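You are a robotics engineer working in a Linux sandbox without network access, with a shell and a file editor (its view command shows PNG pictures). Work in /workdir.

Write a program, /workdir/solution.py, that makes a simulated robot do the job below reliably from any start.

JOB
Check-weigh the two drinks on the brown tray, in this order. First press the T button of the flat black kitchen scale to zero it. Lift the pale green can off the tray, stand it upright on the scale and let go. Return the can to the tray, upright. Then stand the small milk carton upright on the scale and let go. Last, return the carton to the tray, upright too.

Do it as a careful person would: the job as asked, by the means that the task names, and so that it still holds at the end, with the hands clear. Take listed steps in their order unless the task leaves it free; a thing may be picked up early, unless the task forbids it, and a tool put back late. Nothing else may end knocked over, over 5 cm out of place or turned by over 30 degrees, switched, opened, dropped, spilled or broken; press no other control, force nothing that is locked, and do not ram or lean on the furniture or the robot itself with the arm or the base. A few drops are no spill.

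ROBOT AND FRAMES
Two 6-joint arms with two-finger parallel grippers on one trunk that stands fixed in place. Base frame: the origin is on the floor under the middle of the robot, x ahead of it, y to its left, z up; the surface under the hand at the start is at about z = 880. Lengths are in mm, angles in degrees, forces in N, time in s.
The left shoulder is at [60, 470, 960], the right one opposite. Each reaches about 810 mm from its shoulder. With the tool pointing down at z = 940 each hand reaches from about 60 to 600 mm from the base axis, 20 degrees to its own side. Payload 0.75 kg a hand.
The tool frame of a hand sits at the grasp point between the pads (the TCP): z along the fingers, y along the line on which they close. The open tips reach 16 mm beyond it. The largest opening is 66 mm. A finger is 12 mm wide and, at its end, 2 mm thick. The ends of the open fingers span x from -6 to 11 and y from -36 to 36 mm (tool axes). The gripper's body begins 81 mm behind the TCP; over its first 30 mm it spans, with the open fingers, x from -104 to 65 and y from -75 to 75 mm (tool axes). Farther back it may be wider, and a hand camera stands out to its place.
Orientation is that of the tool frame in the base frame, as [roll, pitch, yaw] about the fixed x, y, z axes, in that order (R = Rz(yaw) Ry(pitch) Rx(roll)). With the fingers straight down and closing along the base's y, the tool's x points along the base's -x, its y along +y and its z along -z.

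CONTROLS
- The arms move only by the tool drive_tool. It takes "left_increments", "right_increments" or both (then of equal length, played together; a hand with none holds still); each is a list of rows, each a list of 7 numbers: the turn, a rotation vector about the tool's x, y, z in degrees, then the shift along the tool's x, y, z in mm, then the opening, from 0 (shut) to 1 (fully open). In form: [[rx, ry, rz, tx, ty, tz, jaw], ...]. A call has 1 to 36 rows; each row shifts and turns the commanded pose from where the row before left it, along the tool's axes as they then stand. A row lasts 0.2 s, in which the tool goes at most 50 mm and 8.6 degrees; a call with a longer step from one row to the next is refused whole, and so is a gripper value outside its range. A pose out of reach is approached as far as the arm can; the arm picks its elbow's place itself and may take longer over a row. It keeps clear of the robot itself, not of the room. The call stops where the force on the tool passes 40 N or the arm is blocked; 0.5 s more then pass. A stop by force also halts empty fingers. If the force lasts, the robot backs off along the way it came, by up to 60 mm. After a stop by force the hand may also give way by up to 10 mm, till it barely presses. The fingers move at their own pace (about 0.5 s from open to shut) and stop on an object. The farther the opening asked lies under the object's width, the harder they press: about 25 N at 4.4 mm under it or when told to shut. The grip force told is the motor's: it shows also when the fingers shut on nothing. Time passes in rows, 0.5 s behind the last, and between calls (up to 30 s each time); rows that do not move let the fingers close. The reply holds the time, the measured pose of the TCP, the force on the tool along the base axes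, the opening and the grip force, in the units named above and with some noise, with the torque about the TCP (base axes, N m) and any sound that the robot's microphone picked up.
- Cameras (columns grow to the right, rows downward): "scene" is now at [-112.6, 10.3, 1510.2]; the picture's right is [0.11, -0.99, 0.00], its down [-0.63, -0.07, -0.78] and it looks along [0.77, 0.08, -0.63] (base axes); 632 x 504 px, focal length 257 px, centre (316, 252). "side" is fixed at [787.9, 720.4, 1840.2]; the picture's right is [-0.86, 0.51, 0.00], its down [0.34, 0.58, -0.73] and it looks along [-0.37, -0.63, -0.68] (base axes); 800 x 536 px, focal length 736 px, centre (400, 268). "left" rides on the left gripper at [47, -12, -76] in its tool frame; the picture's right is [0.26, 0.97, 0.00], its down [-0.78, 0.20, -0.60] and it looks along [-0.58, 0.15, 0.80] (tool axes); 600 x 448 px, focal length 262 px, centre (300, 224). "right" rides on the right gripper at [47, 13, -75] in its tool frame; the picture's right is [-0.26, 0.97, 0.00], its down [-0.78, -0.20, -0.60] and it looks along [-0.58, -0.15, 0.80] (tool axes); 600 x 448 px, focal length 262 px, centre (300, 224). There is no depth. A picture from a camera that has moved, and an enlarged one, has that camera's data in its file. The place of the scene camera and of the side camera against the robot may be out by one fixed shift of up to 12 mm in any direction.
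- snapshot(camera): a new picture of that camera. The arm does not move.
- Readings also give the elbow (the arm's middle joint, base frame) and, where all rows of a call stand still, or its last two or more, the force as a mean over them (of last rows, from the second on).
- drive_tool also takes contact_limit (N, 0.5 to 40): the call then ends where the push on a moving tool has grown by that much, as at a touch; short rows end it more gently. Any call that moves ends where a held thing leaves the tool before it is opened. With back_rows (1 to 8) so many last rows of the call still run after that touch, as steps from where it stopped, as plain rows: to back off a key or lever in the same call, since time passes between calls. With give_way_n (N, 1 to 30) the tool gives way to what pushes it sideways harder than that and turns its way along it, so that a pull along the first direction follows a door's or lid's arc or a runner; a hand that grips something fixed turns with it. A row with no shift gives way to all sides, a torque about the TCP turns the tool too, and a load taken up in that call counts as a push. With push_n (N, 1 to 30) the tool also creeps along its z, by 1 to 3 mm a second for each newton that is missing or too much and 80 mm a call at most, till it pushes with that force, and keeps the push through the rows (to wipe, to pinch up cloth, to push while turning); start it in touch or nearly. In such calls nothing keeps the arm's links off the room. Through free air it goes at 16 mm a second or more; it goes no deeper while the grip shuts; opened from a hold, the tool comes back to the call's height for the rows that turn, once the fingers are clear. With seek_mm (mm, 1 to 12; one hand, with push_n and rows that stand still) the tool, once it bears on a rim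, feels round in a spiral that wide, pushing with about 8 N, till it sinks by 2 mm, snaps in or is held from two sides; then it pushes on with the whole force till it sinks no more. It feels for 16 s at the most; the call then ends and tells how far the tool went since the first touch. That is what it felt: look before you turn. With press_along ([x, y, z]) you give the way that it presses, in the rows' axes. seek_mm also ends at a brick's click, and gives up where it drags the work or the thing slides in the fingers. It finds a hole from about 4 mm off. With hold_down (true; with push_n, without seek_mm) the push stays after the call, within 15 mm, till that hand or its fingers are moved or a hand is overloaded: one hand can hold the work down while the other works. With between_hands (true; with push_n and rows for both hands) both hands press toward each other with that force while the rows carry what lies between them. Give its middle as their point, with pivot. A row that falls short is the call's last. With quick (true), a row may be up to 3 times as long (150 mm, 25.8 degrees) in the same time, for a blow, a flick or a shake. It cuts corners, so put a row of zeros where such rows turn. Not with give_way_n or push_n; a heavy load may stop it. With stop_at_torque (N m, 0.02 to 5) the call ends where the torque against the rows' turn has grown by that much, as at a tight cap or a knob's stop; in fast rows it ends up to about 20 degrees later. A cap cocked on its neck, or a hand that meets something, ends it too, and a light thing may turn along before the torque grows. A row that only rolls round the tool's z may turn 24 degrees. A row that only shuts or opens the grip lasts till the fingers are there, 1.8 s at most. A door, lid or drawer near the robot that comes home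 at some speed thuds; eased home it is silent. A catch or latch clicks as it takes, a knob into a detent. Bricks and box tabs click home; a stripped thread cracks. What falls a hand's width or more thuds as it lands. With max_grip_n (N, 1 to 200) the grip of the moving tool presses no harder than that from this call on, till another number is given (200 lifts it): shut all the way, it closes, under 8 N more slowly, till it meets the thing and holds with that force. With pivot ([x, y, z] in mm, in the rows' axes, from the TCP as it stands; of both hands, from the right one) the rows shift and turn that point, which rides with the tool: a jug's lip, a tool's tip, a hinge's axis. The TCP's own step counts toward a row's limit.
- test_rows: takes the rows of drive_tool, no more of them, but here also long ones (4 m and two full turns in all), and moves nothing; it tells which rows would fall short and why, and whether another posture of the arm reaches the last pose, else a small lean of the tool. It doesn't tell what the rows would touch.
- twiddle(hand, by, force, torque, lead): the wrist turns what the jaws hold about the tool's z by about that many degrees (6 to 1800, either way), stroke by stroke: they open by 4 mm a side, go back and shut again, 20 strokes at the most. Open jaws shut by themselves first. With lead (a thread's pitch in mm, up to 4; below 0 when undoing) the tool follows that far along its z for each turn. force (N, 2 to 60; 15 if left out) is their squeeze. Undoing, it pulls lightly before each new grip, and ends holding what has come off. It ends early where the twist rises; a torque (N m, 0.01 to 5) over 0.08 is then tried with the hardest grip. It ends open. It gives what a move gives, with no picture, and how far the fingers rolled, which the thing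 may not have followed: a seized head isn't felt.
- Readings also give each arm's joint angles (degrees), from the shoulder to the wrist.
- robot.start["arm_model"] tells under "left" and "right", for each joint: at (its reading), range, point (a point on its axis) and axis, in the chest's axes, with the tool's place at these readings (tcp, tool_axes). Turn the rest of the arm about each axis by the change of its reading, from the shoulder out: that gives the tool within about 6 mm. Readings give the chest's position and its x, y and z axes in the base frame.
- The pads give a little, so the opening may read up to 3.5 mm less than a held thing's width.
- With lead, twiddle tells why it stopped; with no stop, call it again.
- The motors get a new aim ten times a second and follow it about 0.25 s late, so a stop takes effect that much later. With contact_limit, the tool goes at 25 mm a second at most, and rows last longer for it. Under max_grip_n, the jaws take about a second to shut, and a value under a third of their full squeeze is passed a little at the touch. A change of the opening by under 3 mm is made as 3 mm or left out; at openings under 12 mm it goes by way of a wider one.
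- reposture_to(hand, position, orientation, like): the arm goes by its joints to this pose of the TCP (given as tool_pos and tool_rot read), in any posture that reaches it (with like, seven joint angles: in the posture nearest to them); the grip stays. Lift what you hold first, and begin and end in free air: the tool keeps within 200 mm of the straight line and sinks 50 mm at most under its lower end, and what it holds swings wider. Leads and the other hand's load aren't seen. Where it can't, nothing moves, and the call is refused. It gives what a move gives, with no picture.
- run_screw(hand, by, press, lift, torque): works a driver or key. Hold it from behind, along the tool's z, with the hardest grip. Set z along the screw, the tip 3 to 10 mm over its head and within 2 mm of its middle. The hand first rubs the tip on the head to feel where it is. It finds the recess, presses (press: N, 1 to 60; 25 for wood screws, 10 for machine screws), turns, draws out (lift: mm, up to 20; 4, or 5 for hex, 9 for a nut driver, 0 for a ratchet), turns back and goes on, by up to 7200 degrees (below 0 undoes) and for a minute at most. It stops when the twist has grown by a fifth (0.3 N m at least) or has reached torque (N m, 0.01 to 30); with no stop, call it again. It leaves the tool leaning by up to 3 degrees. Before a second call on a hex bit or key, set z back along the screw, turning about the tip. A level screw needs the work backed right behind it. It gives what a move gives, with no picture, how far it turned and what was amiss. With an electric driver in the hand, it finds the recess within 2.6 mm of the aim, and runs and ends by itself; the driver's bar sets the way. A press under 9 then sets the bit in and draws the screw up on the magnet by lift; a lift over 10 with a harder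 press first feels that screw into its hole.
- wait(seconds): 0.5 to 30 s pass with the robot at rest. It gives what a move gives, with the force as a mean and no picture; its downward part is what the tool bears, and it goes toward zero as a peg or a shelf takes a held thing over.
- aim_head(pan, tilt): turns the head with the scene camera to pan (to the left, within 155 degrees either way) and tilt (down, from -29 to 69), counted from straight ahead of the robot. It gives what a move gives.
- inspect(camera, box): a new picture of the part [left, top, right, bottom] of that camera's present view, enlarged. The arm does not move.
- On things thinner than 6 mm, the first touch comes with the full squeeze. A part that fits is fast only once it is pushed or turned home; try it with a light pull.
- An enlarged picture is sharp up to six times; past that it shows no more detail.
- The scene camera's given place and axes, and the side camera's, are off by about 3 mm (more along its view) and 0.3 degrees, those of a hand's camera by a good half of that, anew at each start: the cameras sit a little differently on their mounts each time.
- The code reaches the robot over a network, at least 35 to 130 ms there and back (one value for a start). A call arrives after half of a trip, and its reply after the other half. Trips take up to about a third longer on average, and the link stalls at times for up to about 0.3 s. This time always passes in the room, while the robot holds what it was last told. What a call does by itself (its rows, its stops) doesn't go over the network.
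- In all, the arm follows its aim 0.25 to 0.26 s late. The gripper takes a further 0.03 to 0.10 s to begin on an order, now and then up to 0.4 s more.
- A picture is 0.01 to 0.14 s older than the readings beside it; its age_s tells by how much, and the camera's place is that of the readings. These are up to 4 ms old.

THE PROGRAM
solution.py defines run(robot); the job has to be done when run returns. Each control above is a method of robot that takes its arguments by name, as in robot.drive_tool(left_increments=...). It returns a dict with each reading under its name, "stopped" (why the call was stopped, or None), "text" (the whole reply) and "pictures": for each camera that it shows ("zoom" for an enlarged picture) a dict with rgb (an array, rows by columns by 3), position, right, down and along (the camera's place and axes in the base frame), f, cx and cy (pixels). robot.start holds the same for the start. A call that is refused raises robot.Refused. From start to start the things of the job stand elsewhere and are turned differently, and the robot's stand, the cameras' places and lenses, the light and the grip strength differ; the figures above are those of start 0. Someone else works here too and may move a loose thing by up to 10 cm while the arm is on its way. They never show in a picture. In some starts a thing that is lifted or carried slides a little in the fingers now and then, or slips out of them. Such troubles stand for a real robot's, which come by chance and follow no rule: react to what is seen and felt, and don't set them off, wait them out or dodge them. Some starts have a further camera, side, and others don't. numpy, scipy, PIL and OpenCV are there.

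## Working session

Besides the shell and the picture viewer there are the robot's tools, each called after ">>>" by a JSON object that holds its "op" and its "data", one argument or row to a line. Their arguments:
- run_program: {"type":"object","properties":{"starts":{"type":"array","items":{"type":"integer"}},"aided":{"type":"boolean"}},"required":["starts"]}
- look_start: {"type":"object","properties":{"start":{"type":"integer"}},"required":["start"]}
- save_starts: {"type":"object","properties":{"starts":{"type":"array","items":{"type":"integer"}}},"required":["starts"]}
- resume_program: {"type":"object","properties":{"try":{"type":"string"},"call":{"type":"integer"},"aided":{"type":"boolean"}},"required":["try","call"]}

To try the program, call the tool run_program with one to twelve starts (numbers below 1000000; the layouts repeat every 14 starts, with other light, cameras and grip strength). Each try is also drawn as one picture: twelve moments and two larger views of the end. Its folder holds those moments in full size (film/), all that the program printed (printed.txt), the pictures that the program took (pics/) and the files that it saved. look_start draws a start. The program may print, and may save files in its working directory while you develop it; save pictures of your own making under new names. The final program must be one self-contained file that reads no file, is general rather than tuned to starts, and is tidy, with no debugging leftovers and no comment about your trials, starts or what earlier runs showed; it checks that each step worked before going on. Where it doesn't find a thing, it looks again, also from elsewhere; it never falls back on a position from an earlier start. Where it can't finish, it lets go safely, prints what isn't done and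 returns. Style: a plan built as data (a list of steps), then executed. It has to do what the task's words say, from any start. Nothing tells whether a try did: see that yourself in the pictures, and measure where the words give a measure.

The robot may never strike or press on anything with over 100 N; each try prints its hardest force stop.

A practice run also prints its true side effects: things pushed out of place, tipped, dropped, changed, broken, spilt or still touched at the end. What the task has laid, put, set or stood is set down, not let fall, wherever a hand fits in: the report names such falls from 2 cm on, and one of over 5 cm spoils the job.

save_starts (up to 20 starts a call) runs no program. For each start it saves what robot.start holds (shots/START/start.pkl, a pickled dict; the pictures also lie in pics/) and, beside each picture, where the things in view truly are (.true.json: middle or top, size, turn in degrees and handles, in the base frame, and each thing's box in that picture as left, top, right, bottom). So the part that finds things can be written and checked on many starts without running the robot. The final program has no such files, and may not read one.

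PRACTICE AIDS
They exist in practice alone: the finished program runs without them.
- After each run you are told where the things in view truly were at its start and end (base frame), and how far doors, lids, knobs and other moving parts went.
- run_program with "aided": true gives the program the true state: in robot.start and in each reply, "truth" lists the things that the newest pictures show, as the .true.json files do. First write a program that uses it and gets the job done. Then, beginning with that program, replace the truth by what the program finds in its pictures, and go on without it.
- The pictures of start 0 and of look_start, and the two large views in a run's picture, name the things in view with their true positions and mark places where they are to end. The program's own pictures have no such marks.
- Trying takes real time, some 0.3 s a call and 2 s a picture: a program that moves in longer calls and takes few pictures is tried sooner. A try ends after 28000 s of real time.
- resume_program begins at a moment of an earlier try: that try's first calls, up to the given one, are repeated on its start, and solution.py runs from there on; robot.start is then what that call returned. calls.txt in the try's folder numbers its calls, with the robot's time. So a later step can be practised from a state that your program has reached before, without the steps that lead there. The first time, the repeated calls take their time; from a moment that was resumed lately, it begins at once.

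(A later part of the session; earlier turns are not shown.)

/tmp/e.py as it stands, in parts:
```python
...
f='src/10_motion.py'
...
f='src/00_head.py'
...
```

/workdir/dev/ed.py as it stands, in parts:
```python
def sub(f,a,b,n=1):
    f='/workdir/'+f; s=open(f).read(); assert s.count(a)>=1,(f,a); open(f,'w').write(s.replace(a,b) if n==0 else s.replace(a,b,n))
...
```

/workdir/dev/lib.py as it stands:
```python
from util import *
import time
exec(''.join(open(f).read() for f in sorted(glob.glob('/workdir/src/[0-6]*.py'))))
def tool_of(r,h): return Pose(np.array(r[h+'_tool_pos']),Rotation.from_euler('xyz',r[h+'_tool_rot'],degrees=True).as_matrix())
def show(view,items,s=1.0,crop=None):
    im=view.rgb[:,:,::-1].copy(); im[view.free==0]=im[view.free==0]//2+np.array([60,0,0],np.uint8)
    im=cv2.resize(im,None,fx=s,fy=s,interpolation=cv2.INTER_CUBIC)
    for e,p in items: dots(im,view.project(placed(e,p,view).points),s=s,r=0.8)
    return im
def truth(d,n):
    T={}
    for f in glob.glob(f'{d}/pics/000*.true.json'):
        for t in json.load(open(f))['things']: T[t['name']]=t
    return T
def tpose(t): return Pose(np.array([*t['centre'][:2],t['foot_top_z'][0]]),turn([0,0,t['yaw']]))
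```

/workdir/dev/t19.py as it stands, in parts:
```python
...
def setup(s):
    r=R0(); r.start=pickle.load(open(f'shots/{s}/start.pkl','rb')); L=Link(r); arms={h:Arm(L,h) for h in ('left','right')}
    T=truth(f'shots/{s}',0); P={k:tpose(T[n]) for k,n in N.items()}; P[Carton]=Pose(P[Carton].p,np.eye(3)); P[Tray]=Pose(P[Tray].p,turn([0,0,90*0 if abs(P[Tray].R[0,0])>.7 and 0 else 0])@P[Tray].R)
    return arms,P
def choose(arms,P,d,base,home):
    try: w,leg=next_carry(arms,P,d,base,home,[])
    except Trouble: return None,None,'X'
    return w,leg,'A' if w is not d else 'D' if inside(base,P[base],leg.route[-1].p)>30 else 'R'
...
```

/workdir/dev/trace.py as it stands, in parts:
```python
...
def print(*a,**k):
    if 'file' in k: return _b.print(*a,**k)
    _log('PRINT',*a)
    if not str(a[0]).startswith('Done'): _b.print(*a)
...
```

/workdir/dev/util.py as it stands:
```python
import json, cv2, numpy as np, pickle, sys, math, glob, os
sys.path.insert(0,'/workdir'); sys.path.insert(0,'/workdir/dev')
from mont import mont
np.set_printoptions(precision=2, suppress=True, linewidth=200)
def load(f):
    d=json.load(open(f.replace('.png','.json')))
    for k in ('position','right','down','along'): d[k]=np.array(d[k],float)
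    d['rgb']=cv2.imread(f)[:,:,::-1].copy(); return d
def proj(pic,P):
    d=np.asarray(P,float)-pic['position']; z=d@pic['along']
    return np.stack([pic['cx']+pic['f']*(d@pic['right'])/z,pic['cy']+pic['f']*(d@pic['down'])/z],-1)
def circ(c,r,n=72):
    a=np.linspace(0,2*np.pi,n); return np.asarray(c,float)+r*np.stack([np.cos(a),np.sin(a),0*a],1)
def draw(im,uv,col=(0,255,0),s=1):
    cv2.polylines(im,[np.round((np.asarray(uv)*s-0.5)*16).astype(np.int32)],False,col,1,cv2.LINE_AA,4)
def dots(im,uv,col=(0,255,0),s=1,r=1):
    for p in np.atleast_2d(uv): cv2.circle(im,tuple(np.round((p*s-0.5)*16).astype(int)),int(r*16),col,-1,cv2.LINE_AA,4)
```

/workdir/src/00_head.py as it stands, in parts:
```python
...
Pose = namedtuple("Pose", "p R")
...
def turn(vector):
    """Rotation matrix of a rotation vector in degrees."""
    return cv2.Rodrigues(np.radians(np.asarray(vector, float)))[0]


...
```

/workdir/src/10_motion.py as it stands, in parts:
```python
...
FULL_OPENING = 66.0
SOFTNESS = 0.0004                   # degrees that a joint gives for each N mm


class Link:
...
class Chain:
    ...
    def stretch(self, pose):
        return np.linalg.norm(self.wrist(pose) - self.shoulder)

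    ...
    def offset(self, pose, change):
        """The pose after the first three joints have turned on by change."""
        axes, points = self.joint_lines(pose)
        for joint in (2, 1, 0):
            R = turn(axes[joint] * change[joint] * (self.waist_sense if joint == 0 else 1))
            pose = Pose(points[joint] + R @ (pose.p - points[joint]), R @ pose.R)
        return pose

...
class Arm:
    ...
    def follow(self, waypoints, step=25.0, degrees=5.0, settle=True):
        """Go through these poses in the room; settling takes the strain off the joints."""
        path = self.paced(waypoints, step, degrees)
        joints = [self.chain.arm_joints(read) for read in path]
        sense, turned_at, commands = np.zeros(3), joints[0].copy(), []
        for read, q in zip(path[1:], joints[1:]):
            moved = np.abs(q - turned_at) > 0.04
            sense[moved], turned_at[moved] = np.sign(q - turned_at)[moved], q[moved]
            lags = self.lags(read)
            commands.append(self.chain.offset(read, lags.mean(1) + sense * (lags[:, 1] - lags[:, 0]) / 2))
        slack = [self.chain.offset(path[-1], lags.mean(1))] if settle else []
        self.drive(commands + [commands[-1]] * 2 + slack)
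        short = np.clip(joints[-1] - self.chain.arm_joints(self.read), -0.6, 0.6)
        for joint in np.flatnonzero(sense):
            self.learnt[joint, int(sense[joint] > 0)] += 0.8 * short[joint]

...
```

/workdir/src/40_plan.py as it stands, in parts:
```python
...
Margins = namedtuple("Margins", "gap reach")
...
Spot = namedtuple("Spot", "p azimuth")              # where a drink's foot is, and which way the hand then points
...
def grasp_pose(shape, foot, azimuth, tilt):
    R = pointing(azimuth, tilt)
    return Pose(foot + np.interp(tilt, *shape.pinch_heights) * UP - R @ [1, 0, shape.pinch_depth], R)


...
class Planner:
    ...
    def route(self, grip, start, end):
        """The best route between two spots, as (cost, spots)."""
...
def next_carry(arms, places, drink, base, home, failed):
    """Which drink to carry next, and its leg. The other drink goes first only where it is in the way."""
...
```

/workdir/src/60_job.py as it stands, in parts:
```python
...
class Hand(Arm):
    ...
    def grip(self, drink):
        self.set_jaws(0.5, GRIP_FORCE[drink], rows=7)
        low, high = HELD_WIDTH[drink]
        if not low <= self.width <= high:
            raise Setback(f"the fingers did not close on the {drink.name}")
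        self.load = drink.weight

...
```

```bash
cd /workdir; sed -n 1,12p runs/030_start254/trace.txt | cut -c1-250; grep -n -E "leg|LEG|plan|Done" runs/030_start254/trace.txt | cut -c1-250; sed -n 425,497p runs/030_start254/trace.txt | cut -c1-200
```

```text
   12 #12 survey tray [486. 167.] 0 0.62/1.00 | scale [ 483. -200.] 8 0.73/1.00 | carton [488. 248.] 1 0.62/1.00  | can [489. 117.] 0 0.65/1.00 
   12 #12 PRINT Done: find the tray, the scale and the drinks.
   20 #14   sight left carton 0.57 0.83 vs exp [-0.7  1.   0. ] yaw -0.3 ('off', array([ 0.2,  0.1, -0. ,  1.2, -0.1, -0.3,  2.9, -4. , -0. ]))
   23 #16   sight left carton 0.68 0.81 vs exp [ 0.8  0.5 -0.5] yaw 0.7 ('off', array([ 0. ,  0.1, -0. ,  1.8, -0.1, -0.5,  1.8, -5.5,  0.4]))
   27 #18   sight left carton 0.63 0.84 vs exp [-1.5 -0.2 -1.2] yaw 0.7 ('off', array([ 0.1,  0.1, -0.1,  1.6, -0.1, -0.4,  2.9, -5.2,  1.3]))
   33 #23 survey tray [486. 167.] 0 0.62/1.00 | scale [ 483. -200.] 8 0.73/1.00 | carton [488. 248.] 1 0.63/1.00  | can [489. 117.] 0 0.66/1.00 
   33 #23 PRINT Done: take bearings with the left hand.
   37 #25   sight right scale 0.74 0.78 vs exp [ 0.7  1.3 -0.9] yaw 9.8 ('off', array([-0.8, -0.3, -0.2,  2. , -1. ,  2.6, -2. , -4.1,  1.5]))
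   40 #27   sight right scale 0.75 0.87 vs exp [-0.5  2.5  0.2] yaw 8.7 ('off', array([-0.9, -0.1, -0.1,  1.4, -1.8,  4. , -4.8, -5.5,  1.5]))
   44 #29   sight right scale 0.73 0.87 vs exp [ 2.7 -1.6 -0.5] yaw 8.0 ('off', array([-0.6, -0.1, -0.1,  1.2, -2.1,  4.6, -6.7, -5.9,  0.9]))
   50 #34 survey tray [486. 166.] 0 0.62/1.00 | scale [ 483. -200.] 8 0.73/1.00 | carton [488. 248.] 1 0.63/1.00  | can [489. 117.] 0 0.65/1.00 
   50 #34 PRINT Done: take bearings with the right hand.
2:   12 #12 PRINT Done: find the tray, the scale and the drinks.
7:   33 #23 PRINT Done: take bearings with the left hand.
12:   50 #34 PRINT Done: take bearings with the right hand.
28:   81 #53 PRINT Done: press the T button.
181:  325 #215 PRINT Done: stand the can on the scale and let go.
246:  414 #283 PRINT Done: return the can to the tray.
348:  533 #385 PRINT Done: stand the carton on the scale and let go.
496:  710 #533 PRINT Done: return the carton to the tray.
497:  710 #533 PRINT Done: check that both drinks stand on the tray.
  620 #458    inhand carton same fit 0.66 low 926 lean -0 held 925  w 56.8 12.1 f [-6. 17. -4.] xy [ 450. -166.] firm
  620 #460     low can 0.21 0.45 [462.8 265.3 884. ]
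  620 #460   glance False tray [486. 166.] 0 0.62/1.00 | scale [ 483. -200.] 8 0.73/1.00 | carton [ 462. -181.] 135 0.58/1.00  | can [427. 104.] 0 0.21/0.45 
  623 #461      follow l J0.5 out 541 dq [ 0.8 -3.3  7.8] err q [-0.02, -1.98, -1.21] cmd [0.11, -4.03, -1.04] err [ 0.3 -2.9 34.5] learnt [-0.47, 0.65]
  623 #462    inhand carton same fit 0.66 low 948 lean -2 held 948  w 56.8 11.6 f [ 12. -25.  -7.] xy [ 440. -157.] firm
  627 #463      follow l J0.5 out 523 dq [ 0.6 -2.2  8.9] err q [0.05, -1.53, -0.38] cmd [0.13, -3.42, -0.55] err [-0.3 -2.1 23.2] learnt [0.01, 0.65]
  627 #464    inhand carton same fit 0.66 low 937 lean -2 held 936  w 56.8 12.1 f [ 11. -24.  -7.] xy [ 428. -139.] firm
  629 #465      follow l J0.5 out 504 dq [ 0.6 -2.2  7.1] err q [-0.11, -1.12, 0.09] cmd [0.09, -2.79, -0.24] err [ 0.1 -0.8 13.8] learnt [0.49, 0.65]
  629 #466    inhand carton same fit 0.63 low 928 lean -1 held 927  w 56.8 11.7 f [  9. -22.  -8.] xy [ 416. -121.] firm
  632 #467      follow l J0.5 out 486 dq [ 0.8 -2.3  6. ] err q [-0.11, -0.4, -0.12] cmd [0.18, -2.17, -0.31] err [ 0.1 -2.1  7. ] learnt [0.81, 0.65]
  632 #468    inhand carton same fit 0.61 low 920 lean -2 held 920  w 56.8 11.7 f [  6. -14.  -9.] xy [ 405. -106.] firm
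  634 #469      follow l J0.5 out 468 dq [ 0.9 -2.8  5.8] err q [0.1, 0.27, -0.69] cmd [0.27, -1.7, -0.21] err [-0.3 -4.1  3. ] learnt [0.59, 0.65]
  634 #470    inhand carton same fit 0.61 low 916 lean -1 held 916  w 56.8 12.0 f [  8. -19.  -9.] xy [393. -92.] firm
  636 #471      follow l J0.5 out 450 dq [ 0.7 -3.4  6. ] err q [-0.2, -0.09, 0.23] cmd [0.18, -1.77, 0.28] err [ 0.3 -0.5  0.4] learnt [0.67, 0.65]
  636 #472    inhand carton same fit 0.63 low 914 lean -1 held 914  w 56.8 11.6 f [  9. -19.  -8.] xy [382. -72.] firm
  638 #473      follow l J0.5 out 432 dq [ 1.1 -2.9  4.7] err q [0.06, 0.18, 0.08] cmd [0.35, -1.56, 0.1] err [-1.7 -3.1 -0.3] learnt [0.52, 0.65]
  638 #474    inhand carton same fit 0.63 low 913 lean -1 held 913  w 56.8 12.0 f [  9. -19.  -7.] xy [369. -59.] firm
  640 #475      follow l J0.5 out 415 dq [ 0.9 -3.   4.6] err q [0.05, 0.15, -0.25] cmd [0.29, -1.56, 0.04] err [-1.2 -4.   1.5] learnt [0.4, 0.65]
  640 #476    inhand carton same fit 0.63 low 915 lean -1 held 915  w 56.8 14.7 f [  8. -17.  -7.] xy [358. -44.] firm
  642 #477      follow l J0.5 out 397 dq [ 1.  -2.9  4.7] err q [0.02, -0.37, 0.5] cmd [0.26, -1.59, 0.25] err [-1.6 -0.4  1.9] learnt [0.69, 0.65]
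  642 #478    inhand carton same fit 0.66 low 916 lean 0 held 915  w 56.8 14.9 f [  7. -14.  -8.] xy [346. -24.] firm
  644 #479      follow l J0.5 out 380 dq [ 1.1 -2.4  3.8] err q [-0.04, 0.44, -0.16] cmd [0.24, -1.23, -0.15] err [ 0.2 -3.7  0. ] learnt [0.34, 0.65]
  644 #480    inhand carton same fit 0.64 low 914 lean -0 held 913  w 56.8 14.9 f [  7. -17.  -7.] xy [337. -12.] firm
  646 #481      follow l J0.5 out 362 dq [ 1.2 -3.1  4.3] err q [-0.13, -0.18, 0.04] cmd [0.27, -1.51, -0.01] err [-0.3 -2.7  3.4] learnt [0.48, 0.65]
  646 #482    inhand carton same fit 0.65 low 917 lean 0 held 917  w 56.8 15.0 f [  6. -15.  -7.] xy [324.   4.] firm
  649 #483      follow l J0.5 out 345 dq [ 1.4 -2.5  3.9] err q [-0.27, -0.12, 0.26] cmd [0.37, -1.29, -0.04] err [-0.3 -2.7  1.7] learnt [0.58, 0.65]
  649 #484    inhand carton same fit 0.66 low 916 lean 0 held 915  w 56.8 15.0 f [  6. -15.  -7.] xy [313.  20.] firm
  651 #485      follow l J0.5 out 328 dq [ 1.7 -2.5  3.5] err q [0.06, -0.06, -0.05] cmd [0.59, -1.13, -0.24] err [-1.7 -4.4  3.1] learnt [0.62, 0.65]
  651 #486    inhand carton same fit 0.66 low 917 lean 0 held 916  w 56.8 14.9 f [  6. -15.  -8.] xy [300.  34.] firm
  653 #487      follow l J0.5 out 311 dq [ 1.5 -2.6  3.7] err q [0.17, 0.04, -0.23] cmd [0.54, -1.01, -0.19] err [-1.9 -4.7  2.8] learnt [0.6, 0.65]
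  653 #488    inhand carton same fit 0.67 low 917 lean 0 held 916  w 56.8 14.6 f [  5. -16.  -8.] xy [289.  50.] firm
  655 #489      follow l J0.5 out 295 dq [ 1.6 -2.7  3.7] err q [0.0, 0.14, 0.07] cmd [0.41, -0.97, -0.0] err [-0.8 -3.3  1.3] learnt [0.48, 0.65]
  655 #490    inhand carton same fit 0.67 low 915 lean 0 held 914  w 56.8 15.2 f [  4. -15.  -8.] xy [279.  68.] firm
  657 #491      follow l J0.5 out 278 dq [ 1.9 -2.8  3.3] err q [-0.22, -0.18, 0.09] cmd [0.41, -1.01, -0.05] err [-0.  -3.2  3.3] learnt [0.63, 0.65]
  657 #492    inhand carton same fit 0.67 low 917 lean 0 held 916  w 56.8 14.9 f [  5. -14.  -9.] xy [268.  83.] firm
  660 #493      follow l J0.5 out 262 dq [ 2.3 -2.5  3.1] err q [0.1, -0.17, 0.47] cmd [0.58, -0.8, -0.12] err [-1.5 -2.3  2.1] learnt [0.77, 0.65]
  660 #494    inhand carton same fit 0.67 low 916 lean -0 held 915  w 56.8 14.8 f [  3. -14.  -7.] xy [256. 100.] firm
  662 #495      follow l J0.5 out 260 dq [-2.1 -0.1 -0.1] err q [-0.11, 0.04, 0.04] cmd [-0.08, -0.65, -0.51] err [ 0.1 -2.8  1.7] learnt [0.73, 0.65]
  662 #496    inhand carton same fit 0.67 low 916 lean 0 held 915  w 56.8 14.7 f [ -0.  -6. -10.] xy [271. 113.] firm
  664 #497      follow l J0.5 out 259 dq [-2.  -0.2  0.2] err q [0.13, 0.19, -0.11] cmd [0.01, -0.67, -0.49] err [-0.4 -4.9  3.2] learnt [0.59, 0.65]
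  664 #498    inhand carton same fit 0.68 low 917 lean -0 held 916  w 56.8 14.4 f [ 2. -9. -9.] xy [285. 123.] firm
  666 #499      follow l J0.5 out 259 dq [-2.3 -0.2  0.1] err q [-0.07, 0.06, -0.04] cmd [-0.09, -0.82, -0.4] err [ 0.9 -3.2  3. ] learnt [0.54, 0.65]
  666 #500    inhand carton same fit 0.66 low 917 lean -0 held 916  w 56.8 14.7 f [  2. -12.  -8.] xy [301. 137.] firm
  668 #501      follow l J0.5 out 260 dq [-2.2  0.1 -0.1] err q [-0.25, -0.14, 0.06] cmd [-0.03, 0.68, -0.54] err [ 1.1 -2.7  2.9] learnt [0.54, 0.76]
  668 #502    inhand carton same fit 0.64 low 917 lean 0 held 916  w 56.8 14.3 f [-4.  7. -1.] xy [315. 150.] firm
  670 #503      follow l J0.5 out 261 dq [-2.2  0.4 -0.4] err q [0.16, 0.14, 0.13] cmd [0.16, 0.79, -0.58] err [-0.9 -3.8  0.5] learnt [0.54, 0.65]
  670 #504    inhand carton same fit 0.66 low 914 lean 0 held 914  w 56.8 14.7 f [-4.  9. -3.] xy [327. 162.] firm
  672 #505      follow l J0.5 out 264 dq [-2.7  0.3 -0.6] err q [-0.08, -0.15, 0.15] cmd [0.04, 0.68, -0.69] err [ 0.4 -2.5  2.1] learnt [0.54, 0.77]
  672 #506    inhand carton same fit 0.66 low 916 lean 0 held 915  w 56.8 14.9 f [-4. 11. -2.] xy [343. 176.] firm
  674 #507      follow l J0.5 out 267 dq [-2.5  0.7 -0.8] err q [0.06, -0.4, 0.2] cmd [0.1, 0.79, -0.81] err [-1.  -2.2  1.6] learnt [0.54, 1.08]
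  674 #508    inhand carton same fit 0.67 low 915 lean 1 held 915  w 56.8 14.9 f [-5. 11. -3.] xy [355. 189.] firm
  676 #509      follow l J0.5 out 272 dq [-2.7  1.3 -0.9] err q [-0.0, -0.27, 0.14] cmd [0.06, 1.11, -0.96] err [-0.6 -3.3  1. ] learnt [0.54, 1.3]
  676 #510    inhand carton same fit 0.65 low 914 lean 0 held 913  w 56.8 14.7 f [-6. 10. -3.] xy [370. 201.] firm
  679 #511      follow l J0.5 out 277 dq [-2.7  2.9 -0.3] err q [-0.2, 0.58, -0.42] cmd [0.06, 1.33, -1.06] err [ 2.  -5.3 -1.2] learnt [0.54, 0.84]
  679 #512    inhand carton same fit 0.64 low 900 lean 0 held 899  w 56.8 15.4 f [-6. 10. -2.] xy [386. 212.] firm
  680 #513      follow l J0.5 out 279 dq [ 0.  -2.  -0.9] err q [-0.1, 0.04, -0.33] cmd [0.36, -0.94, -0.74] err [ 1.1 -4.   1.5] learnt [0.51, 0.84]
  682 #514      follow l J0.5 out 282 dq [-2.4  0.4 -0.4] err q [0.22, -0.21, 0.31] cmd [0.22, 0.86, -0.48] err [-1.3 -4.6  0.2] learnt [0.51, 1.0]
  682 #515    inhand carton same fit 0.63 low 914 lean 0 held 913  w 56.8 14.9 f [-4.  6.  0.] xy [398. 225.] firm
  682 #517   glance False tray [486. 167.] 0 0.62/1.00 | scale [ 483. -200.] 8 0.73/1.00 | carton [ 462. -181.] 135 0.58/1.00  | can [427. 104.] 0 0.65/1.00 
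  682 #517 set down [398.7 230.9 884. ] az 3 tcp z 947.3 width 56.8 [ 59.  -1.   0. 132. -85.  51. 124.]
  686 #518      follow l J0.5 out 282 dq [-0.2  3.   1. ] err q [-0.26, -0.12, -0.57] cmd [0.04, 1.02, -0.35] err [ 1.9 -5.2  2.1] learnt [0.51, 1.1]
  688 #519     sink z 954.9 f 4.6
  689 #520     sink z 952.1 f 4.3
  691 #521     sink z 949.1 f 4.2
  692 #522     sink z 948.5 f 7.2
  694 #523     sink z 948.4 f 9.5
  695 #524      follow l J0.5 out 286 dq [-0.  0. -0.] err q [0.05, 0.06, -0.03] cmd [0.37, 0.06, -0.3] err [ 0.2 -2.3  0.3] learnt [0.51, 1.1]
  701 #526      follow l J1.0 out 285 dq [  0.  -10.   -5.9] err q [-0.14, -0.26, 0.44] cmd [0.37, 0.45, 0.02] err [-0.3 -2.1 -0.4] learnt [0.71, 1.1]
  703 #527      follow l J1.0 out 258 dq [ 12.8 -11.6  -7.2] err q [0.37, -0.6, 0.9] cmd [0.37, 0.59, -0.16] err [-1.4 -1.5 -0.6] learnt [1.19, 1.1]
  710 #533     low carton 0.20 1.00 [ 453.8 -102.9  898. ]
  710 #533 survey tray [486. 166.] 0 0.62/1.00 | scale [ 483. -200.] 8 0.73/1.00 | carton [402. 222.] 3 0.62/1.00  | can [427. 104.] 0 0.66/1.00 
  710 #533 PRINT Done: return the carton to the tray.
  710 #533 PRINT Done: check that both drinks stand on the tray.
```

```bash
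cd /workdir; cat dev/exp1.py; cat dev/t33.py; ls runs | tail -60; cat dev/trace.py
```

```text
def run(robot):
    link=Link(robot); h=Hand(link,'left'); h.park(); ch=h.chain
    az=-54; R=pointing(az+10,62)
    def at(stretch):
        dz=110.0
        return Pose(ch.shoulder+math.sqrt(stretch**2-dz**2)*level(az)+dz*UP+R[:,2]*ch.hand,R)
    def move(target,slow,ramp,learnt):
        h.learnt=np.zeros((3,2)); h.learnt[1,0]=learnt
        path=h.paced([target],7/slow,3/slow)
        joints=[ch.arm_joints(r) for r in path]; sense=np.sign(joints[-1]-joints[0])*(np.abs(joints[-1]-joints[0])>0.04)
        now=ch.arm_joints(h.command)-joints[0]; cmds=[]
        for r in path[1:]:
            lags=h.lags(r); want=lags.mean(1)+sense*(lags[:,1]-lags[:,0])/2
            now=now+np.clip(want-now,-ramp,ramp); cmds.append(ch.offset(r,now))
        try: h.drive(cmds+[cmds[-1]]*2)
        except Setback as e: return 'STOP'+str(e).split('row')[1][:3]
        return '%.0f/%.0f'%(np.linalg.norm(h.reading('ft_force')),h.pose.p[2]-target.p[2])
    def alternate(target):
        q0=ch.arm_joints(h.read); q1=ch.arm_joints(target); cmds=[]; n=6; base=h.read; out=[]
        try:
            for k in range(1,n+1):
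                lags=h.lags(base); m=lags.mean(1); hw=(lags[:,1]-lags[:,0])/2; d=(q1-q0)
                a=d*[k/n,k/n,(k-1)/n]; b=d*k/n
                c1=ch.offset(base,a+m+[0,-hw[1],0]); c2=ch.offset(base,b+m+[0,0,hw[2]])
                cmds+=[c1,c1,c1,c2,c2,c2]
            h.drive(cmds)
        except Setback as e: return 'STOP'+str(e).split('row')[1][:3]
        return '%.0f/%.0f'%(np.linalg.norm(h.reading('ft_force')),h.pose.p[2]-target.p[2])
    h.travel(at(540))
    methods={'now':lambda t:move(t,1,99,-0.9),'now-1.4':lambda t:move(t,1,99,-1.4),'now0':lambda t:move(t,1,99,0),'ramp':lambda t:move(t,1,0.4,-0.9),'slow3':lambda t:move(t,3,99,-0.9),'slow3ramp':lambda t:move(t,3,0.3,-0.9),'alt':alternate}
    for s in (580,590,598,604):
        line=[]
        for name,m in methods.items():
            try:
                h.learnt=np.zeros((3,2)); h.follow([at(s)],step=5,degrees=2,settle=False)
            except Setback: line.append('(outstop)')
            line.append('%s %s'%(name,m(at(s-18))))
            if 'STOP' in line[-1]:
                try: h.reset_command()
                except robot.Refused as e: line.append('refused')
        print(s,'bend %.0f'%ch.arm_joints(at(s))[2],' | '.join(line))
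import re,glob,sys,numpy as np
for d in sorted(sum((glob.glob(a) for a in sys.argv[1:]),[])):
    best={}; out=None; lag={}
    for l in open(d+'/trace.txt'):
        m=re.search(r'follow (\w) J\S+ out (\d+) dq \[([^\]]*)\].*learnt \[([^\]]*)\]',l)
        if m: h,out,dq=m[1],int(m[2]),np.array(m[3].split(),float); lag[h]=min(lag.get(h,0),float(m[4].split(',')[0]))
        m=re.search(r'inhand (\w+) same.* f \[([^\]]*)\]',l)
        if m:
            f=np.linalg.norm(np.array(m[2].split(),float)); k=h+('in' if dq[2]>0 else 'out')
            if f>best.get(k,(0,))[0]: best[k]=(round(f),out)
    print(d[-8:],' '.join('%s %d@%d'%(k,*v) for k,v in sorted(best.items())),lag)
024_start215
024_start216
024_start217
024_start218
024_start219
024_start220
024_start221
024_start222
025_start1
025_start2
025_start3
025_start4
025_start5
025_start6
025_start7
025_start8
026_start223
026_start224
026_start225
026_start226
026_start227
026_start228
026_start229
026_start230
026_start231
026_start232
026_start233
026_start234
027_start213
027_start226
028_start0
028_start1
028_start2
028_start3
028_start6
028_start9
029_start235
029_start236
029_start237
029_start238
029_start239
029_start240
029_start241
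029_start242
029_start243
029_start244
029_start245
029_start246
030_start247
030_start248
030_start249
030_start250
030_start251
030_start252
030_start253
030_start254
030_start255
030_start256
030_start257
030_start258


# ======== development tracing
import pickle, time as _time
np.set_printoptions(precision=1, suppress=True, linewidth=200)
_N={Can:'empty soda can',Carton:'chocolate milk carton',Scale:'kitchen scale',Tray:'mess tray'}
_T={}; _LOG=open('trace.txt','w') if False else None; _L=[None]
def _log(*a):
    global _LOG
    if _LOG is None: _LOG=open('trace.txt','w')
    print('%5.0f #%d'%(_L[0].reading['time'],_L[0].n),*a,file=_LOG,flush=True)
_call=Link.call
def _c(self,name,**kw):
    _L[0]=self; self.n=getattr(self,'n',0)+1
    if not hasattr(self,'keys'): self.keys=set(l.split(':')[0] for l in self.robot.start['text'].split('\n'))
    r=_call(self,name,**kw)
    for t in r.get('truth') or []: _T[t['name']]=t
    if 'left_tool_pos' in r:
        for l in r['text'].split('\n'):
            if l.split(':')[0] not in self.keys and 'joints allow' not in l and 'mean force' not in l and 'stops so far' not in l: _log('   !!',name,l)
    return r
Link.call=_c
def _tp(sh):
    t=_T.get(_N[sh])
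    return None if t is None else np.array([*t['centre'][:2],t['foot_top_z'][0]])
def _ts(sh):
    t=_T.get(_N[sh])
    return '' if t is None else 'true %s yaw %.0f tilt %.0f'%(_tp(sh),t['yaw'],t['tilt'])
_search=search; _last=[None]
def search(*a,**k):
    f=_search(*a,**k); _last[0]=f; return f
_sight=Hand.sight
def _s(self,shape,expected,radius,known=None):
    try: r=_sight(self,shape,expected,radius,known)
    except Setback: _log('  sight FAIL',shape.name,'%.2f %.2f'%_last[0][1:],_ts(shape)); raise
    _log('  sight',self.hand,shape.name,'%.2f %.2f'%_last[0][1:],'vs exp',r.p+r.R@shape.mark-expected.p-expected.R@shape.mark,'yaw %.1f'%heading(r.R[:,0]),('off',self.bearings.offsets) if known else '')
    return r
Hand.sight=_s
_good=good
def good(shape,fit,seen,**k):
    g=_good(shape,fit,seen,**k); _SC[shape.name]='%.2f/%.2f'%fit[1:]
    if not g: _log('    low',shape.name,'%.2f %.2f'%fit[1:],fit.pose.p)
    return g
_SC={}
def _wrap(cls,name,after):
    f=getattr(cls,name)
    def g(self,*a,**k):
        r=f(self,*a,**k); after(self,r,*a,**k); return r
    setattr(cls,name,g)
def _pl(room): return ' | '.join('%s %s %.0f %s%s'%(s.name,p.p[:2].round(),heading(p.R[:,0]),_SC.get(s.name),' '+_ts(s) if s in DRINKS else '') for s,p in room.places.items())
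_wrap(Room,'survey',lambda s,r:_log('survey',_pl(s)))
_wrap(Room,'glance',lambda s,r,*a:_log('  glance',r,_pl(s)))
_wrap(Hand,'trim',lambda s,r,t:(_log('  trim',t.R.T@(s.pose.p-t.p),turn_of(t.R.T@s.pose.R),np.round(s.reading('joint angles'))),setattr(s,'_t',t)))
_sj=Arm.set_jaws
def _j(self,opening,force=200,rows=5):
    before=self.pose; _sj(self,opening,force,rows)
    if opening!=1 or self.width<65.5 or hasattr(self,'_t'):
        t=getattr(self,'_t',None)
        _log('  jaws',self.hand,opening,force,'->',self.width,self.reading('finger_force'),'at' if opening==0.5 else '',*((pointing(heading(t.R[:,1])-90,0).T@(before.p-t.p),turn_of(t.R.T@before.R)) if t and opening==0.5 else ()))
        if opening==1: self.__dict__.pop('_t',None)
Arm.set_jaws=_j
_wrap(Arm,'sink',lambda s,r,*d:_log('    sink z %.1f f %.1f'%(s.pose.p[2],s.bearing_force())))
_take=Job.take
def _t(self,hand,drink,grip):
    _log('take',drink.name,grip.hand,'az %.0f'%grip.azimuth,grip.tilt); r=_take(self,hand,drink,grip); _inh(r,'grasp'); return r
Job.take=_t
def _inh(ld,tag):
    t=_T.get(_N[ld.drink]); h=ld.hand
    seen=compose(h.pose,compose(ld.fit.pose,ld.bias))
    _log('   inhand',ld.drink.name,tag,'fit %.2f'%ld.fit.score,'low %.0f'%hull_of(ld.drink,seen)[:,2].min(),'lean %.0f'%turn_of(seen.R@turn(-heading(seen.R[:,0])*UP)).dot(h.pose.R[:,1]),'held %.0f'%ld.lowest[2],
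         '| true low %.0f tilt %.0f'%(t['foot_top_z'][0],t['tilt']) if t else '','w',h.width,h.reading('finger_force'),'f',np.round(h.reading('ft_force')),'xy',ld.pose.p[:2].round(),'firm' if ld.firm else 'POOR')
_wrap(Load,'has_shifted',lambda s,r:_inh(s,'SHIFT' if r else 'same'))
_wrap(Load,'regrip',lambda s,r:_inh(s,'REGRIP'))
_wrap(Job,'new_route',lambda s,r,ld,*a:_log('  new route',r and len(r),r and r[-1].p,'tilt %.0f upright %.0f'%(ld.tilt,ld.upright_tilt)))
_sd=Job.set_down
def _d(self,ld,spot):
    _log('set down',spot.p,'az %.0f'%spot.azimuth,'tcp z %.1f'%ld.tool_pose(spot).p[2],'width',ld.hand.width,np.round(ld.hand.reading('joint angles'))); _sd(self,ld,spot)
Job.set_down=_d
import builtins as _b
def print(*a,**k):
    if 'file' in k: return _b.print(*a,**k)
    _log('PRINT',*a)
    if not str(a[0]).startswith('Done'): _b.print(*a)
_fo=Arm.follow
def _f(self,w,step=25.0,degrees=5.0,settle=True):
    q0=self.chain.arm_joints(self.read); _fo(self,w,step,degrees,settle)
    if step<30:
        r=self.bearings.read(w[-1]); q=self.chain.arm_joints(r)
        _log('     follow',self.hand[0],'J%.1f'%self.jaw,'out %.0f'%apart(self.chain.wrist(r),self.chain.shoulder),'dq',q-q0,'err q',np.round(self.chain.arm_joints(self.read)-q,2).tolist(),'cmd',np.round(self.chain.arm_joints(self.command)-q,2).tolist(),'err',self.pose.p-w[-1].p,'learnt',np.round(self.learnt[1],2).tolist())
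Arm.follow=_f
```

```bash
cd /workdir; python3 dev/t33.py 'runs/026_*' 'runs/029_*' 'runs/030_*' | cut -c1-170; grep -c '!! drive_tool stopped' runs/02[4-9]_*/trace.txt runs/030_*/trace.txt | grep -v ':0'; grep -n "take " runs/030_start254/trace.txt; cat dev/t34.py
```

```text
start223 lin 22@444 lout 19@424 rin 27@505 rout 28@530 {'r': -0.96, 'l': -0.73}
start224 lin 26@512 lout 25@543 rin 28@535 rout 29@543 {'r': -0.92, 'l': -0.94}
start225 lin 30@520 lout 30@551 rin 26@555 rout 31@554 {'r': -0.92, 'l': -0.96}
start226 lin 30@572 lout 33@569 rin 27@561 rout 31@560 {'r': -0.86, 'l': -1.37}
start227 lin 33@538 lout 30@553 rin 28@500 rout 27@521 {'r': -1.0, 'l': -0.81}
start228 lin 26@527 lout 25@541 rin 31@548 rout 29@550 {'r': -0.85, 'l': -0.99}
start229 lin 33@538 lout 28@543 rin 30@539 rout 29@553 {'r': -0.86, 'l': -1.06}
start230 lin 21@481 lout 31@576 rin 27@526 rout 27@547 {'r': -0.98, 'l': -1.01}
start231 lin 20@374 lout 29@568 rin 26@501 rout 29@528 {'r': -1.11, 'l': -1.07}
start232 lin 29@536 lout 29@539 {'r': -0.55, 'l': -1.14}
start233 lin 21@444 lout 19@421 rin 26@497 rout 26@533 {'r': -1.03, 'l': -0.98}
start234 lin 29@509 lout 29@526 {'r': -0.48, 'l': -1.12}
start235 lin 30@525 lout 29@545 {'r': -0.16, 'l': -1.19}
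start236 lin 30@540 lout 27@556 rin 27@530 rout 25@543 {'r': -0.93, 'l': -0.92}
start237 lin 20@409 lout 18@421 rin 28@508 rout 25@494 {'r': -1.08, 'l': -0.59}
start238 lin 29@526 lout 29@551 rin 29@532 rout 30@547 {'r': -0.92, 'l': -1.25}
start239 lin 31@535 lout 28@533 {'r': -0.63, 'l': -0.87}
start240 lin 34@569 lout 28@570 rin 25@520 rout 29@556 {'r': -0.77, 'l': -0.97}
start241 lin 33@540 lout 24@546 rin 29@501 rout 27@520 {'r': -1.01, 'l': -1.01}
start242 lin 28@521 lout 25@528 {'r': -0.44, 'l': -1.02}
start243 lin 28@522 lout 26@539 rin 28@530 rout 27@535 {'l': -0.89, 'r': -0.95}
start244 lin 33@562 lout 31@561 rin 26@525 rout 28@562 {'r': -0.87, 'l': -0.89}
start245 lin 19@402 lout 14@370 rin 28@503 rout 28@522 {'r': -1.36, 'l': -0.87}
start246 lin 36@559 lout 31@560 {'r': -0.43, 'l': -0.98}
start247 lin 21@420 lout 15@382 rin 26@503 rout 29@538 {'r': -0.82, 'l': -0.92}
start248 lin 30@525 lout 27@531 {'r': 0, 'l': -1.18}
start249 lin 29@535 lout 27@554 rin 24@553 rout 26@544 {'r': -0.87, 'l': -1.2}
start250 lin 28@519 lout 28@555 rin 24@540 rout 25@551 {'r': -0.97, 'l': -0.88}
start251 lin 20@410 lout 18@420 rin 27@505 rout 28@522 {'r': -1.0, 'l': -0.9}
start252 lin 29@528 lout 25@542 rin 29@534 rout 29@547 {'r': -0.77, 'l': -0.93}
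start253 lin 31@534 lout 28@536 {'r': -0.4, 'l': -1.13}
start254 lin 29@541 lout 32@573 rin 33@558 rout 32@568 {'r': -0.85, 'l': -1.46}
start255 lin 31@536 lout 30@553 rin 28@501 rout 26@521 {'r': -1.05, 'l': -1.16}
start256 lin 27@507 lout 25@548 rout 28@534 {'r': -0.64, 'l': -1.05}
start257 lin 29@528 lout 25@542 rin 29@534 rout 28@543 {'r': -0.8, 'l': -1.2}
start258 lin 30@539 lout 27@560 rin 28@537 rout 26@550 {'r': -1.05, 'l': -1.13}
runs/026_start226/trace.txt:12
runs/030_start254/trace.txt:11
7:   33 #23 PRINT Done: take bearings with the left hand.
12:   50 #34 PRINT Done: take bearings with the right hand.
29:   81 #53 take can left az -1 48
69:  149 #96 take can right az 45 55
117:  232 #148 take can right az 59 48
182:  325 #215 take can right az 9 55
247:  414 #283 take carton left az 1 62
349:  533 #385 take carton left az -45 62
from t19 import *
import lib
def one(args):
    s,L=args; next_carry.__globals__['LONGEST_STRETCH']=L
    arms,P=setup(s); home={d:P[d].p for d in (Can,Carton)}; out=''
    for d,base in ((Can,Scale),(Can,Tray),(Carton,Scale),(Carton,Tray)):
        for k in range(4):
            w,leg,how=choose(arms,P,d,base,home[d]); out+=how
            if not leg: return s,L,out
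            ch=arms[leg.grip.hand].chain; e=leg.route[-1]
            st=max(ch.stretch(f(w,*sp,leg.grip.tilt)) for sp in (Spot(P[w].p,leg.grip.azimuth),e) for f in (grasp_pose,hover_pose,look_pose))
            sl=max(ch.stretch(grasp_pose(w,*sp,leg.grip.tilt)) for sp in leg.route)
            out+='%s%d:%.0f/%.0f '%(leg.grip.hand[0],leg.grip.tilt,sl,st)
            P[w]=Pose(e.p,turn([0,0,e.azimuth-leg.grip.azimuth])@P[w].R)
            if how in 'Dd': break
        out+='| '
    return s,L,out
with Pool(2) as p:
    for r in p.map(one,[(s,L) for s in range(14) for L in map(float,sys.argv[1:])],1): print(*r)
```

```bash
cd /workdir; cat dev/t19.py; cat dev/lib.py | head -40; cat build.sh; nproc
```

```text
from lib import *
from multiprocessing import Pool
N={Can:'empty soda can',Carton:'chocolate milk carton',Scale:'kitchen scale',Tray:'mess tray'}
class R0: pass
def setup(s):
    r=R0(); r.start=pickle.load(open(f'shots/{s}/start.pkl','rb')); L=Link(r); arms={h:Arm(L,h) for h in ('left','right')}
    T=truth(f'shots/{s}',0); P={k:tpose(T[n]) for k,n in N.items()}; P[Carton]=Pose(P[Carton].p,np.eye(3)); P[Tray]=Pose(P[Tray].p,turn([0,0,90*0 if abs(P[Tray].R[0,0])>.7 and 0 else 0])@P[Tray].R)
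    return arms,P
def choose(arms,P,d,base,home):
    try: w,leg=next_carry(arms,P,d,base,home,[])
    except Trouble: return None,None,'X'
    return w,leg,'A' if w is not d else 'D' if inside(base,P[base],leg.route[-1].p)>30 else 'R'
def corners(sh,p): return hull_of(sh,p)
def one(args):
    s,what,seed=args; rng=np.random.default_rng(seed); arms,P=setup(s); home={d:P[d].p for d in (Can,Carton)}
    mv=[None]
    def move(sh):
        for _ in range(500):
            d=rng.uniform(50,100)*level(rng.uniform(0,360)); q=shifted(P[sh],d)
            if sh is Scale:
                rim=Scale.edges(np.array([0,0,1000.])).points@q.R.T+q.p
                if inside(Tray,P[Tray],rim).max()>-5: continue
            else:
                o=other_than(sh); Q=dict(P); Q[sh]=q
                if inside(Tray,P[Tray],q.p)<45 or gap(Q[Can].p+20*UP,Carton,Q[Carton])<38: continue
            P[sh]=q; mv[0]=q.p[:2].round(); return
    out=''; t0=time.time()
    if what=='scale': move(Scale)
    for d,base in ((Can,Scale),(Can,Tray),(Carton,Scale),(Carton,Tray)):
        if base is Scale and what==d.name: move(d); out+='(%.0f)'%apart(P[Can].p,P[Carton].p)
        for k in range(4):
            w,leg,how=choose(arms,P,d,base,home[d]); out+=how
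            if not leg: return s,what,mv[0],out,time.time()-t0
            e=leg.route[-1]; out+=f'{leg.grip.hand[0]}{leg.grip.tilt}' if what=='none' else ''
            P[w]=Pose(e.p,turn([0,0,e.azimuth-leg.grip.azimuth])@P[w].R)
            if how in 'Dd': break
        else: out+='X'
        out+=' '
    return s,what,mv[0],out,time.time()-t0
if __name__=='__main__':
    what=sys.argv[1]; n=int(sys.argv[2])
    with Pool(os.cpu_count()) as p: res=p.map(one,[(s,what,1000*s+k) for s in range(14) for k in range(n)],1)
    import collections
    for r in res:
        if what=='none' or any(c in r[3] for c in 'XAa'): print(*r[:4],'%.0fs'%r[4])
    print(len(res),collections.Counter(c for r in res for c in r[3] if c in 'DdRrAaX'),'max t',max(r[4] for r in res))
from util import *
import time
exec(''.join(open(f).read() for f in sorted(glob.glob('/workdir/src/[0-6]*.py'))))
def tool_of(r,h): return Pose(np.array(r[h+'_tool_pos']),Rotation.from_euler('xyz',r[h+'_tool_rot'],degrees=True).as_matrix())
def show(view,items,s=1.0,crop=None):
    im=view.rgb[:,:,::-1].copy(); im[view.free==0]=im[view.free==0]//2+np.array([60,0,0],np.uint8)
    im=cv2.resize(im,None,fx=s,fy=s,interpolation=cv2.INTER_CUBIC)
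    for e,p in items: dots(im,view.project(placed(e,p,view).points),s=s,r=0.8)
    return im
def truth(d,n):
    T={}
    for f in glob.glob(f'{d}/pics/000*.true.json'):
        for t in json.load(open(f))['things']: T[t['name']]=t
    return T
def tpose(t): return Pose(np.array([*t['centre'][:2],t['foot_top_z'][0]]),turn([0,0,t['yaw']]))
#!/bin/bash
cd /workdir
if [ "$1" = dev ]; then cat src/*.py dev/trace.py > solution.py; else cat src/*.py > solution.py; fi
python3 -c "import solution"
2
```

```bash
cd /workdir; cat > dev/t35.py <<'E'
from t19 import *
def one(args):
    s,L=args; G=next_carry.__globals__
    G['MARGINS']=([Margins(14.0,L)] if L<586 else [])+[Margins(14.0,586.0),Margins(14.0,598.0),Margins(5.0,598.0)]
    arms,P=setup(s); home={d:P[d].p for d in (Can,Carton)}; out=''; t0=time.time()
    for d,base in ((Can,Scale),(Can,Tray),(Carton,Scale),(Carton,Tray)):
        for k in range(4):
            w,leg,how=choose(arms,P,d,base,home[d]); out+=how
            if not leg: return s,L,out
            ch=arms[leg.grip.hand].chain; e=leg.route[-1]
            st=max(ch.stretch(f(w,*sp,leg.grip.tilt)) for sp in (Spot(P[w].p,leg.grip.azimuth),e) for f in (grasp_pose,hover_pose,look_pose))
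            sl=max(ch.stretch(grasp_pose(w,*sp,leg.grip.tilt)) for sp in leg.route)
            out+='%s%d:%.0f/%.0f '%(leg.grip.hand[0],leg.grip.tilt,sl,st)
            P[w]=Pose(e.p,turn([0,0,e.azimuth-leg.grip.azimuth])@P[w].R)
            if how in 'Dd': break
        out+='| '
    return s,L,out,'%.0fs'%(time.time()-t0)
with Pool(2) as p:
    for r in p.map(one,[(s,L) for s in range(14) for L in map(float,sys.argv[1:])],1): print(*r)
E
python3 dev/t35.py 586 574
```

```text
0 586.0 Dr55:560/572 | Dr48:554/568 | Dl55:555/569 | Dl55:555/569 |  2s
0 574.0 Dr55:560/572 | Dr48:554/568 | Dl55:549/563 | Dl55:549/563 |  1s
1 586.0 Dl55:566/579 | Dl55:566/579 | Dl48:555/571 | Dl48:555/571 |  2s
1 574.0 Dl62:556/567 | Dr55:556/567 | Dl48:550/566 | Dl48:550/566 |  3s
2 586.0 Dr68:575/585 | Dr55:568/578 | Dl62:563/575 | Dl62:563/575 |  1s
2 574.0 Rl48:474/492 Dr55:556/567 | Dr55:556/567 | Dl62:563/575 | Dl62:563/575 |  6s
3 586.0 Dr40:557/575 | Dr48:538/555 | Dl55:562/576 | Dl55:562/576 |  1s
3 574.0 Dr48:538/555 | Dr48:538/555 | Dl55:549/564 | Dl55:549/564 |  1s
4 586.0 Dr68:575/585 | Dr55:568/578 | Dl48:558/574 | Dl48:558/574 |  2s
4 574.0 Dl62:557/568 | Dr55:556/567 | Dl55:549/564 | Dl55:549/564 |  2s
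5 586.0 Dr55:560/572 | Dr48:554/568 | Dl48:553/569 | Dl48:553/569 |  1s
5 574.0 Dr55:560/572 | Dr48:554/568 | Dl55:551/565 | Dl55:551/565 |  2s
6 586.0 Rl48:511/528 Dr48:565/579 | Dr55:564/574 | Dl62:567/579 | Dl62:567/579 |  4s
6 574.0 Rl48:511/528 Dr55:569/563 | Dr55:569/563 | Rl48:551/562 Dl55:575/589 | Dl62:558/570 |  22s
7 586.0 Dr40:557/575 | Dr48:535/551 | Rl48:440/454 Dr40:456/471 | Dr40:546/559 |  3s
7 574.0 Dr48:535/551 | Dr48:535/551 | Rl48:440/454 Dr40:456/471 | Dr40:546/559 |  3s
8 586.0 Dl55:559/572 | Dl55:562/575 | Dl48:554/570 | Dl48:554/570 |  2s
8 574.0 Dl55:552/565 | Dl55:556/569 | Dl48:550/566 | Dl48:550/566 |  1s
9 586.0 Dr48:538/555 | Dr48:538/555 | Rl48:440/454 Dr40:456/471 | Dr48:546/562 |  4s
9 574.0 Dr48:538/555 | Dr48:538/555 | Rl48:440/454 Dr40:456/471 | Dr48:546/562 |  3s
10 586.0 Dl48:553/570 | Dl48:553/570 | Dl40:547/565 | Dl40:547/565 |  1s
10 574.0 Dl48:540/557 | Dl48:540/557 | Dl40:547/565 | Dl40:547/565 |  1s
11 586.0 Dr68:575/585 | Dr55:569/578 | Dl55:565/579 | Dl55:565/579 |  2s
11 574.0 Dl74:553/565 | Dr55:573/567 | Dl55:552/566 | Dl55:552/566 |  2s
12 586.0 Rl48:511/528 Dr48:565/579 | Dr55:564/574 | Dl62:559/571 | Dl62:559/571 |  4s
12 574.0 Rl48:511/528 Dr55:552/563 | Dr55:552/563 | Dl62:556/568 | Dl62:556/568 |  4s
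13 586.0 Dr40:557/575 | Dr48:538/555 | Rl48:440/454 Dr40:456/471 | Dr48:546/562 |  4s
13 574.0 Dr48:538/555 | Dr48:538/555 | Rl48:440/454 Dr40:456/471 | Dr48:546/562 |  3s
```

```bash
cd /workdir; cp -r src src_bak4; cat dev/ed.py; python3 - <<'E'
import sys; sys.path.insert(0,'dev')
from ed import *
sub('src/10_motion.py','''        for read, q in zip(path[1:], joints[1:]):
            moved = np.abs(q - turned_at) > 0.04
            sense[moved], turned_at[moved] = np.sign(q - turned_at)[moved], q[moved]
            lags = self.lags(read)
            commands.append(self.chain.offset(read, lags.mean(1) + sense * (lags[:, 1] - lags[:, 0]) / 2))
        slack = [self.chain.offset(path[-1], lags.mean(1))] if settle else []
''','''        for read, last, q in zip(path[1:], joints, joints[1:]):
            moved = np.abs(q - turned_at) > 0.04
            sense[moved], turned_at[moved] = np.sign(q - turned_at)[moved], q[moved]
            lags = self.lags(read)
            rest, push = lags.mean(1), sense * (lags[:, 1] - lags[:, 0]) / 2
            changes = [rest + push]
            # Drawing a load in from afar, shoulder and elbow go by turns: their joint friction reads as a collision.
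            if self.load and sense[1] < 0 < sense[2] and self.chain.stretch(read) > LONG_STRETCH:
                changes = 2 * [rest + push * [1, 1, 0] + (last - q) * [0, 0, 1]] + 2 * [rest + push * [1, 0, 1]]
            commands += [self.chain.offset(read, change) for change in changes]
        slack = [self.chain.offset(path[-1], rest)] if settle else []
''')
sub('src/10_motion.py','''SOFTNESS = 0.0004                   # degrees that a joint gives for each N mm
''','''SOFTNESS = 0.0004                   # degrees that a joint gives for each N mm
LONG_STRETCH = 558.0                # from the shoulder to the wrist
''')
E
./build.sh dev; grep -n "weight" src/20_shapes.py
```

```text
def sub(f,a,b,n=1):
    f='/workdir/'+f; s=open(f).read(); assert s.count(a)>=1,(f,a); open(f,'w').write(s.replace(a,b) if n==0 else s.replace(a,b,n))
def cut(f,a,b,new):
    f='/workdir/'+f; s=open(f).read(); i=s.index(a); j=s.index(b,i) if b else len(s); open(f,'w').write(s[:i]+new+s[j:])
3:# at that place (in the shape's own frame) sees, with their directions and weights.
5:Edges = namedtuple("Edges", "points ways weights")
8:def line(a, b, weight=1.0, pitch=3.0):
12:    return Edges(points, np.tile(unit(b - a), (n, 1)), np.full(n, weight))
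15:def arc(centre, radius, middle=0.0, half=180.0, weight=1.0, pitch=3.0):
19:    return Edges(points, np.stack([-np.sin(a), np.cos(a), 0 * a], 1), np.full(n, weight))
44:    radius, height, weight = 33.0, 122.0, 0.15
72:    radius, height, weight = 40.0, 98.0, 2.4
125:        return joined([rim, *display, arc(cls.button, 9, weight=0.5)])
```

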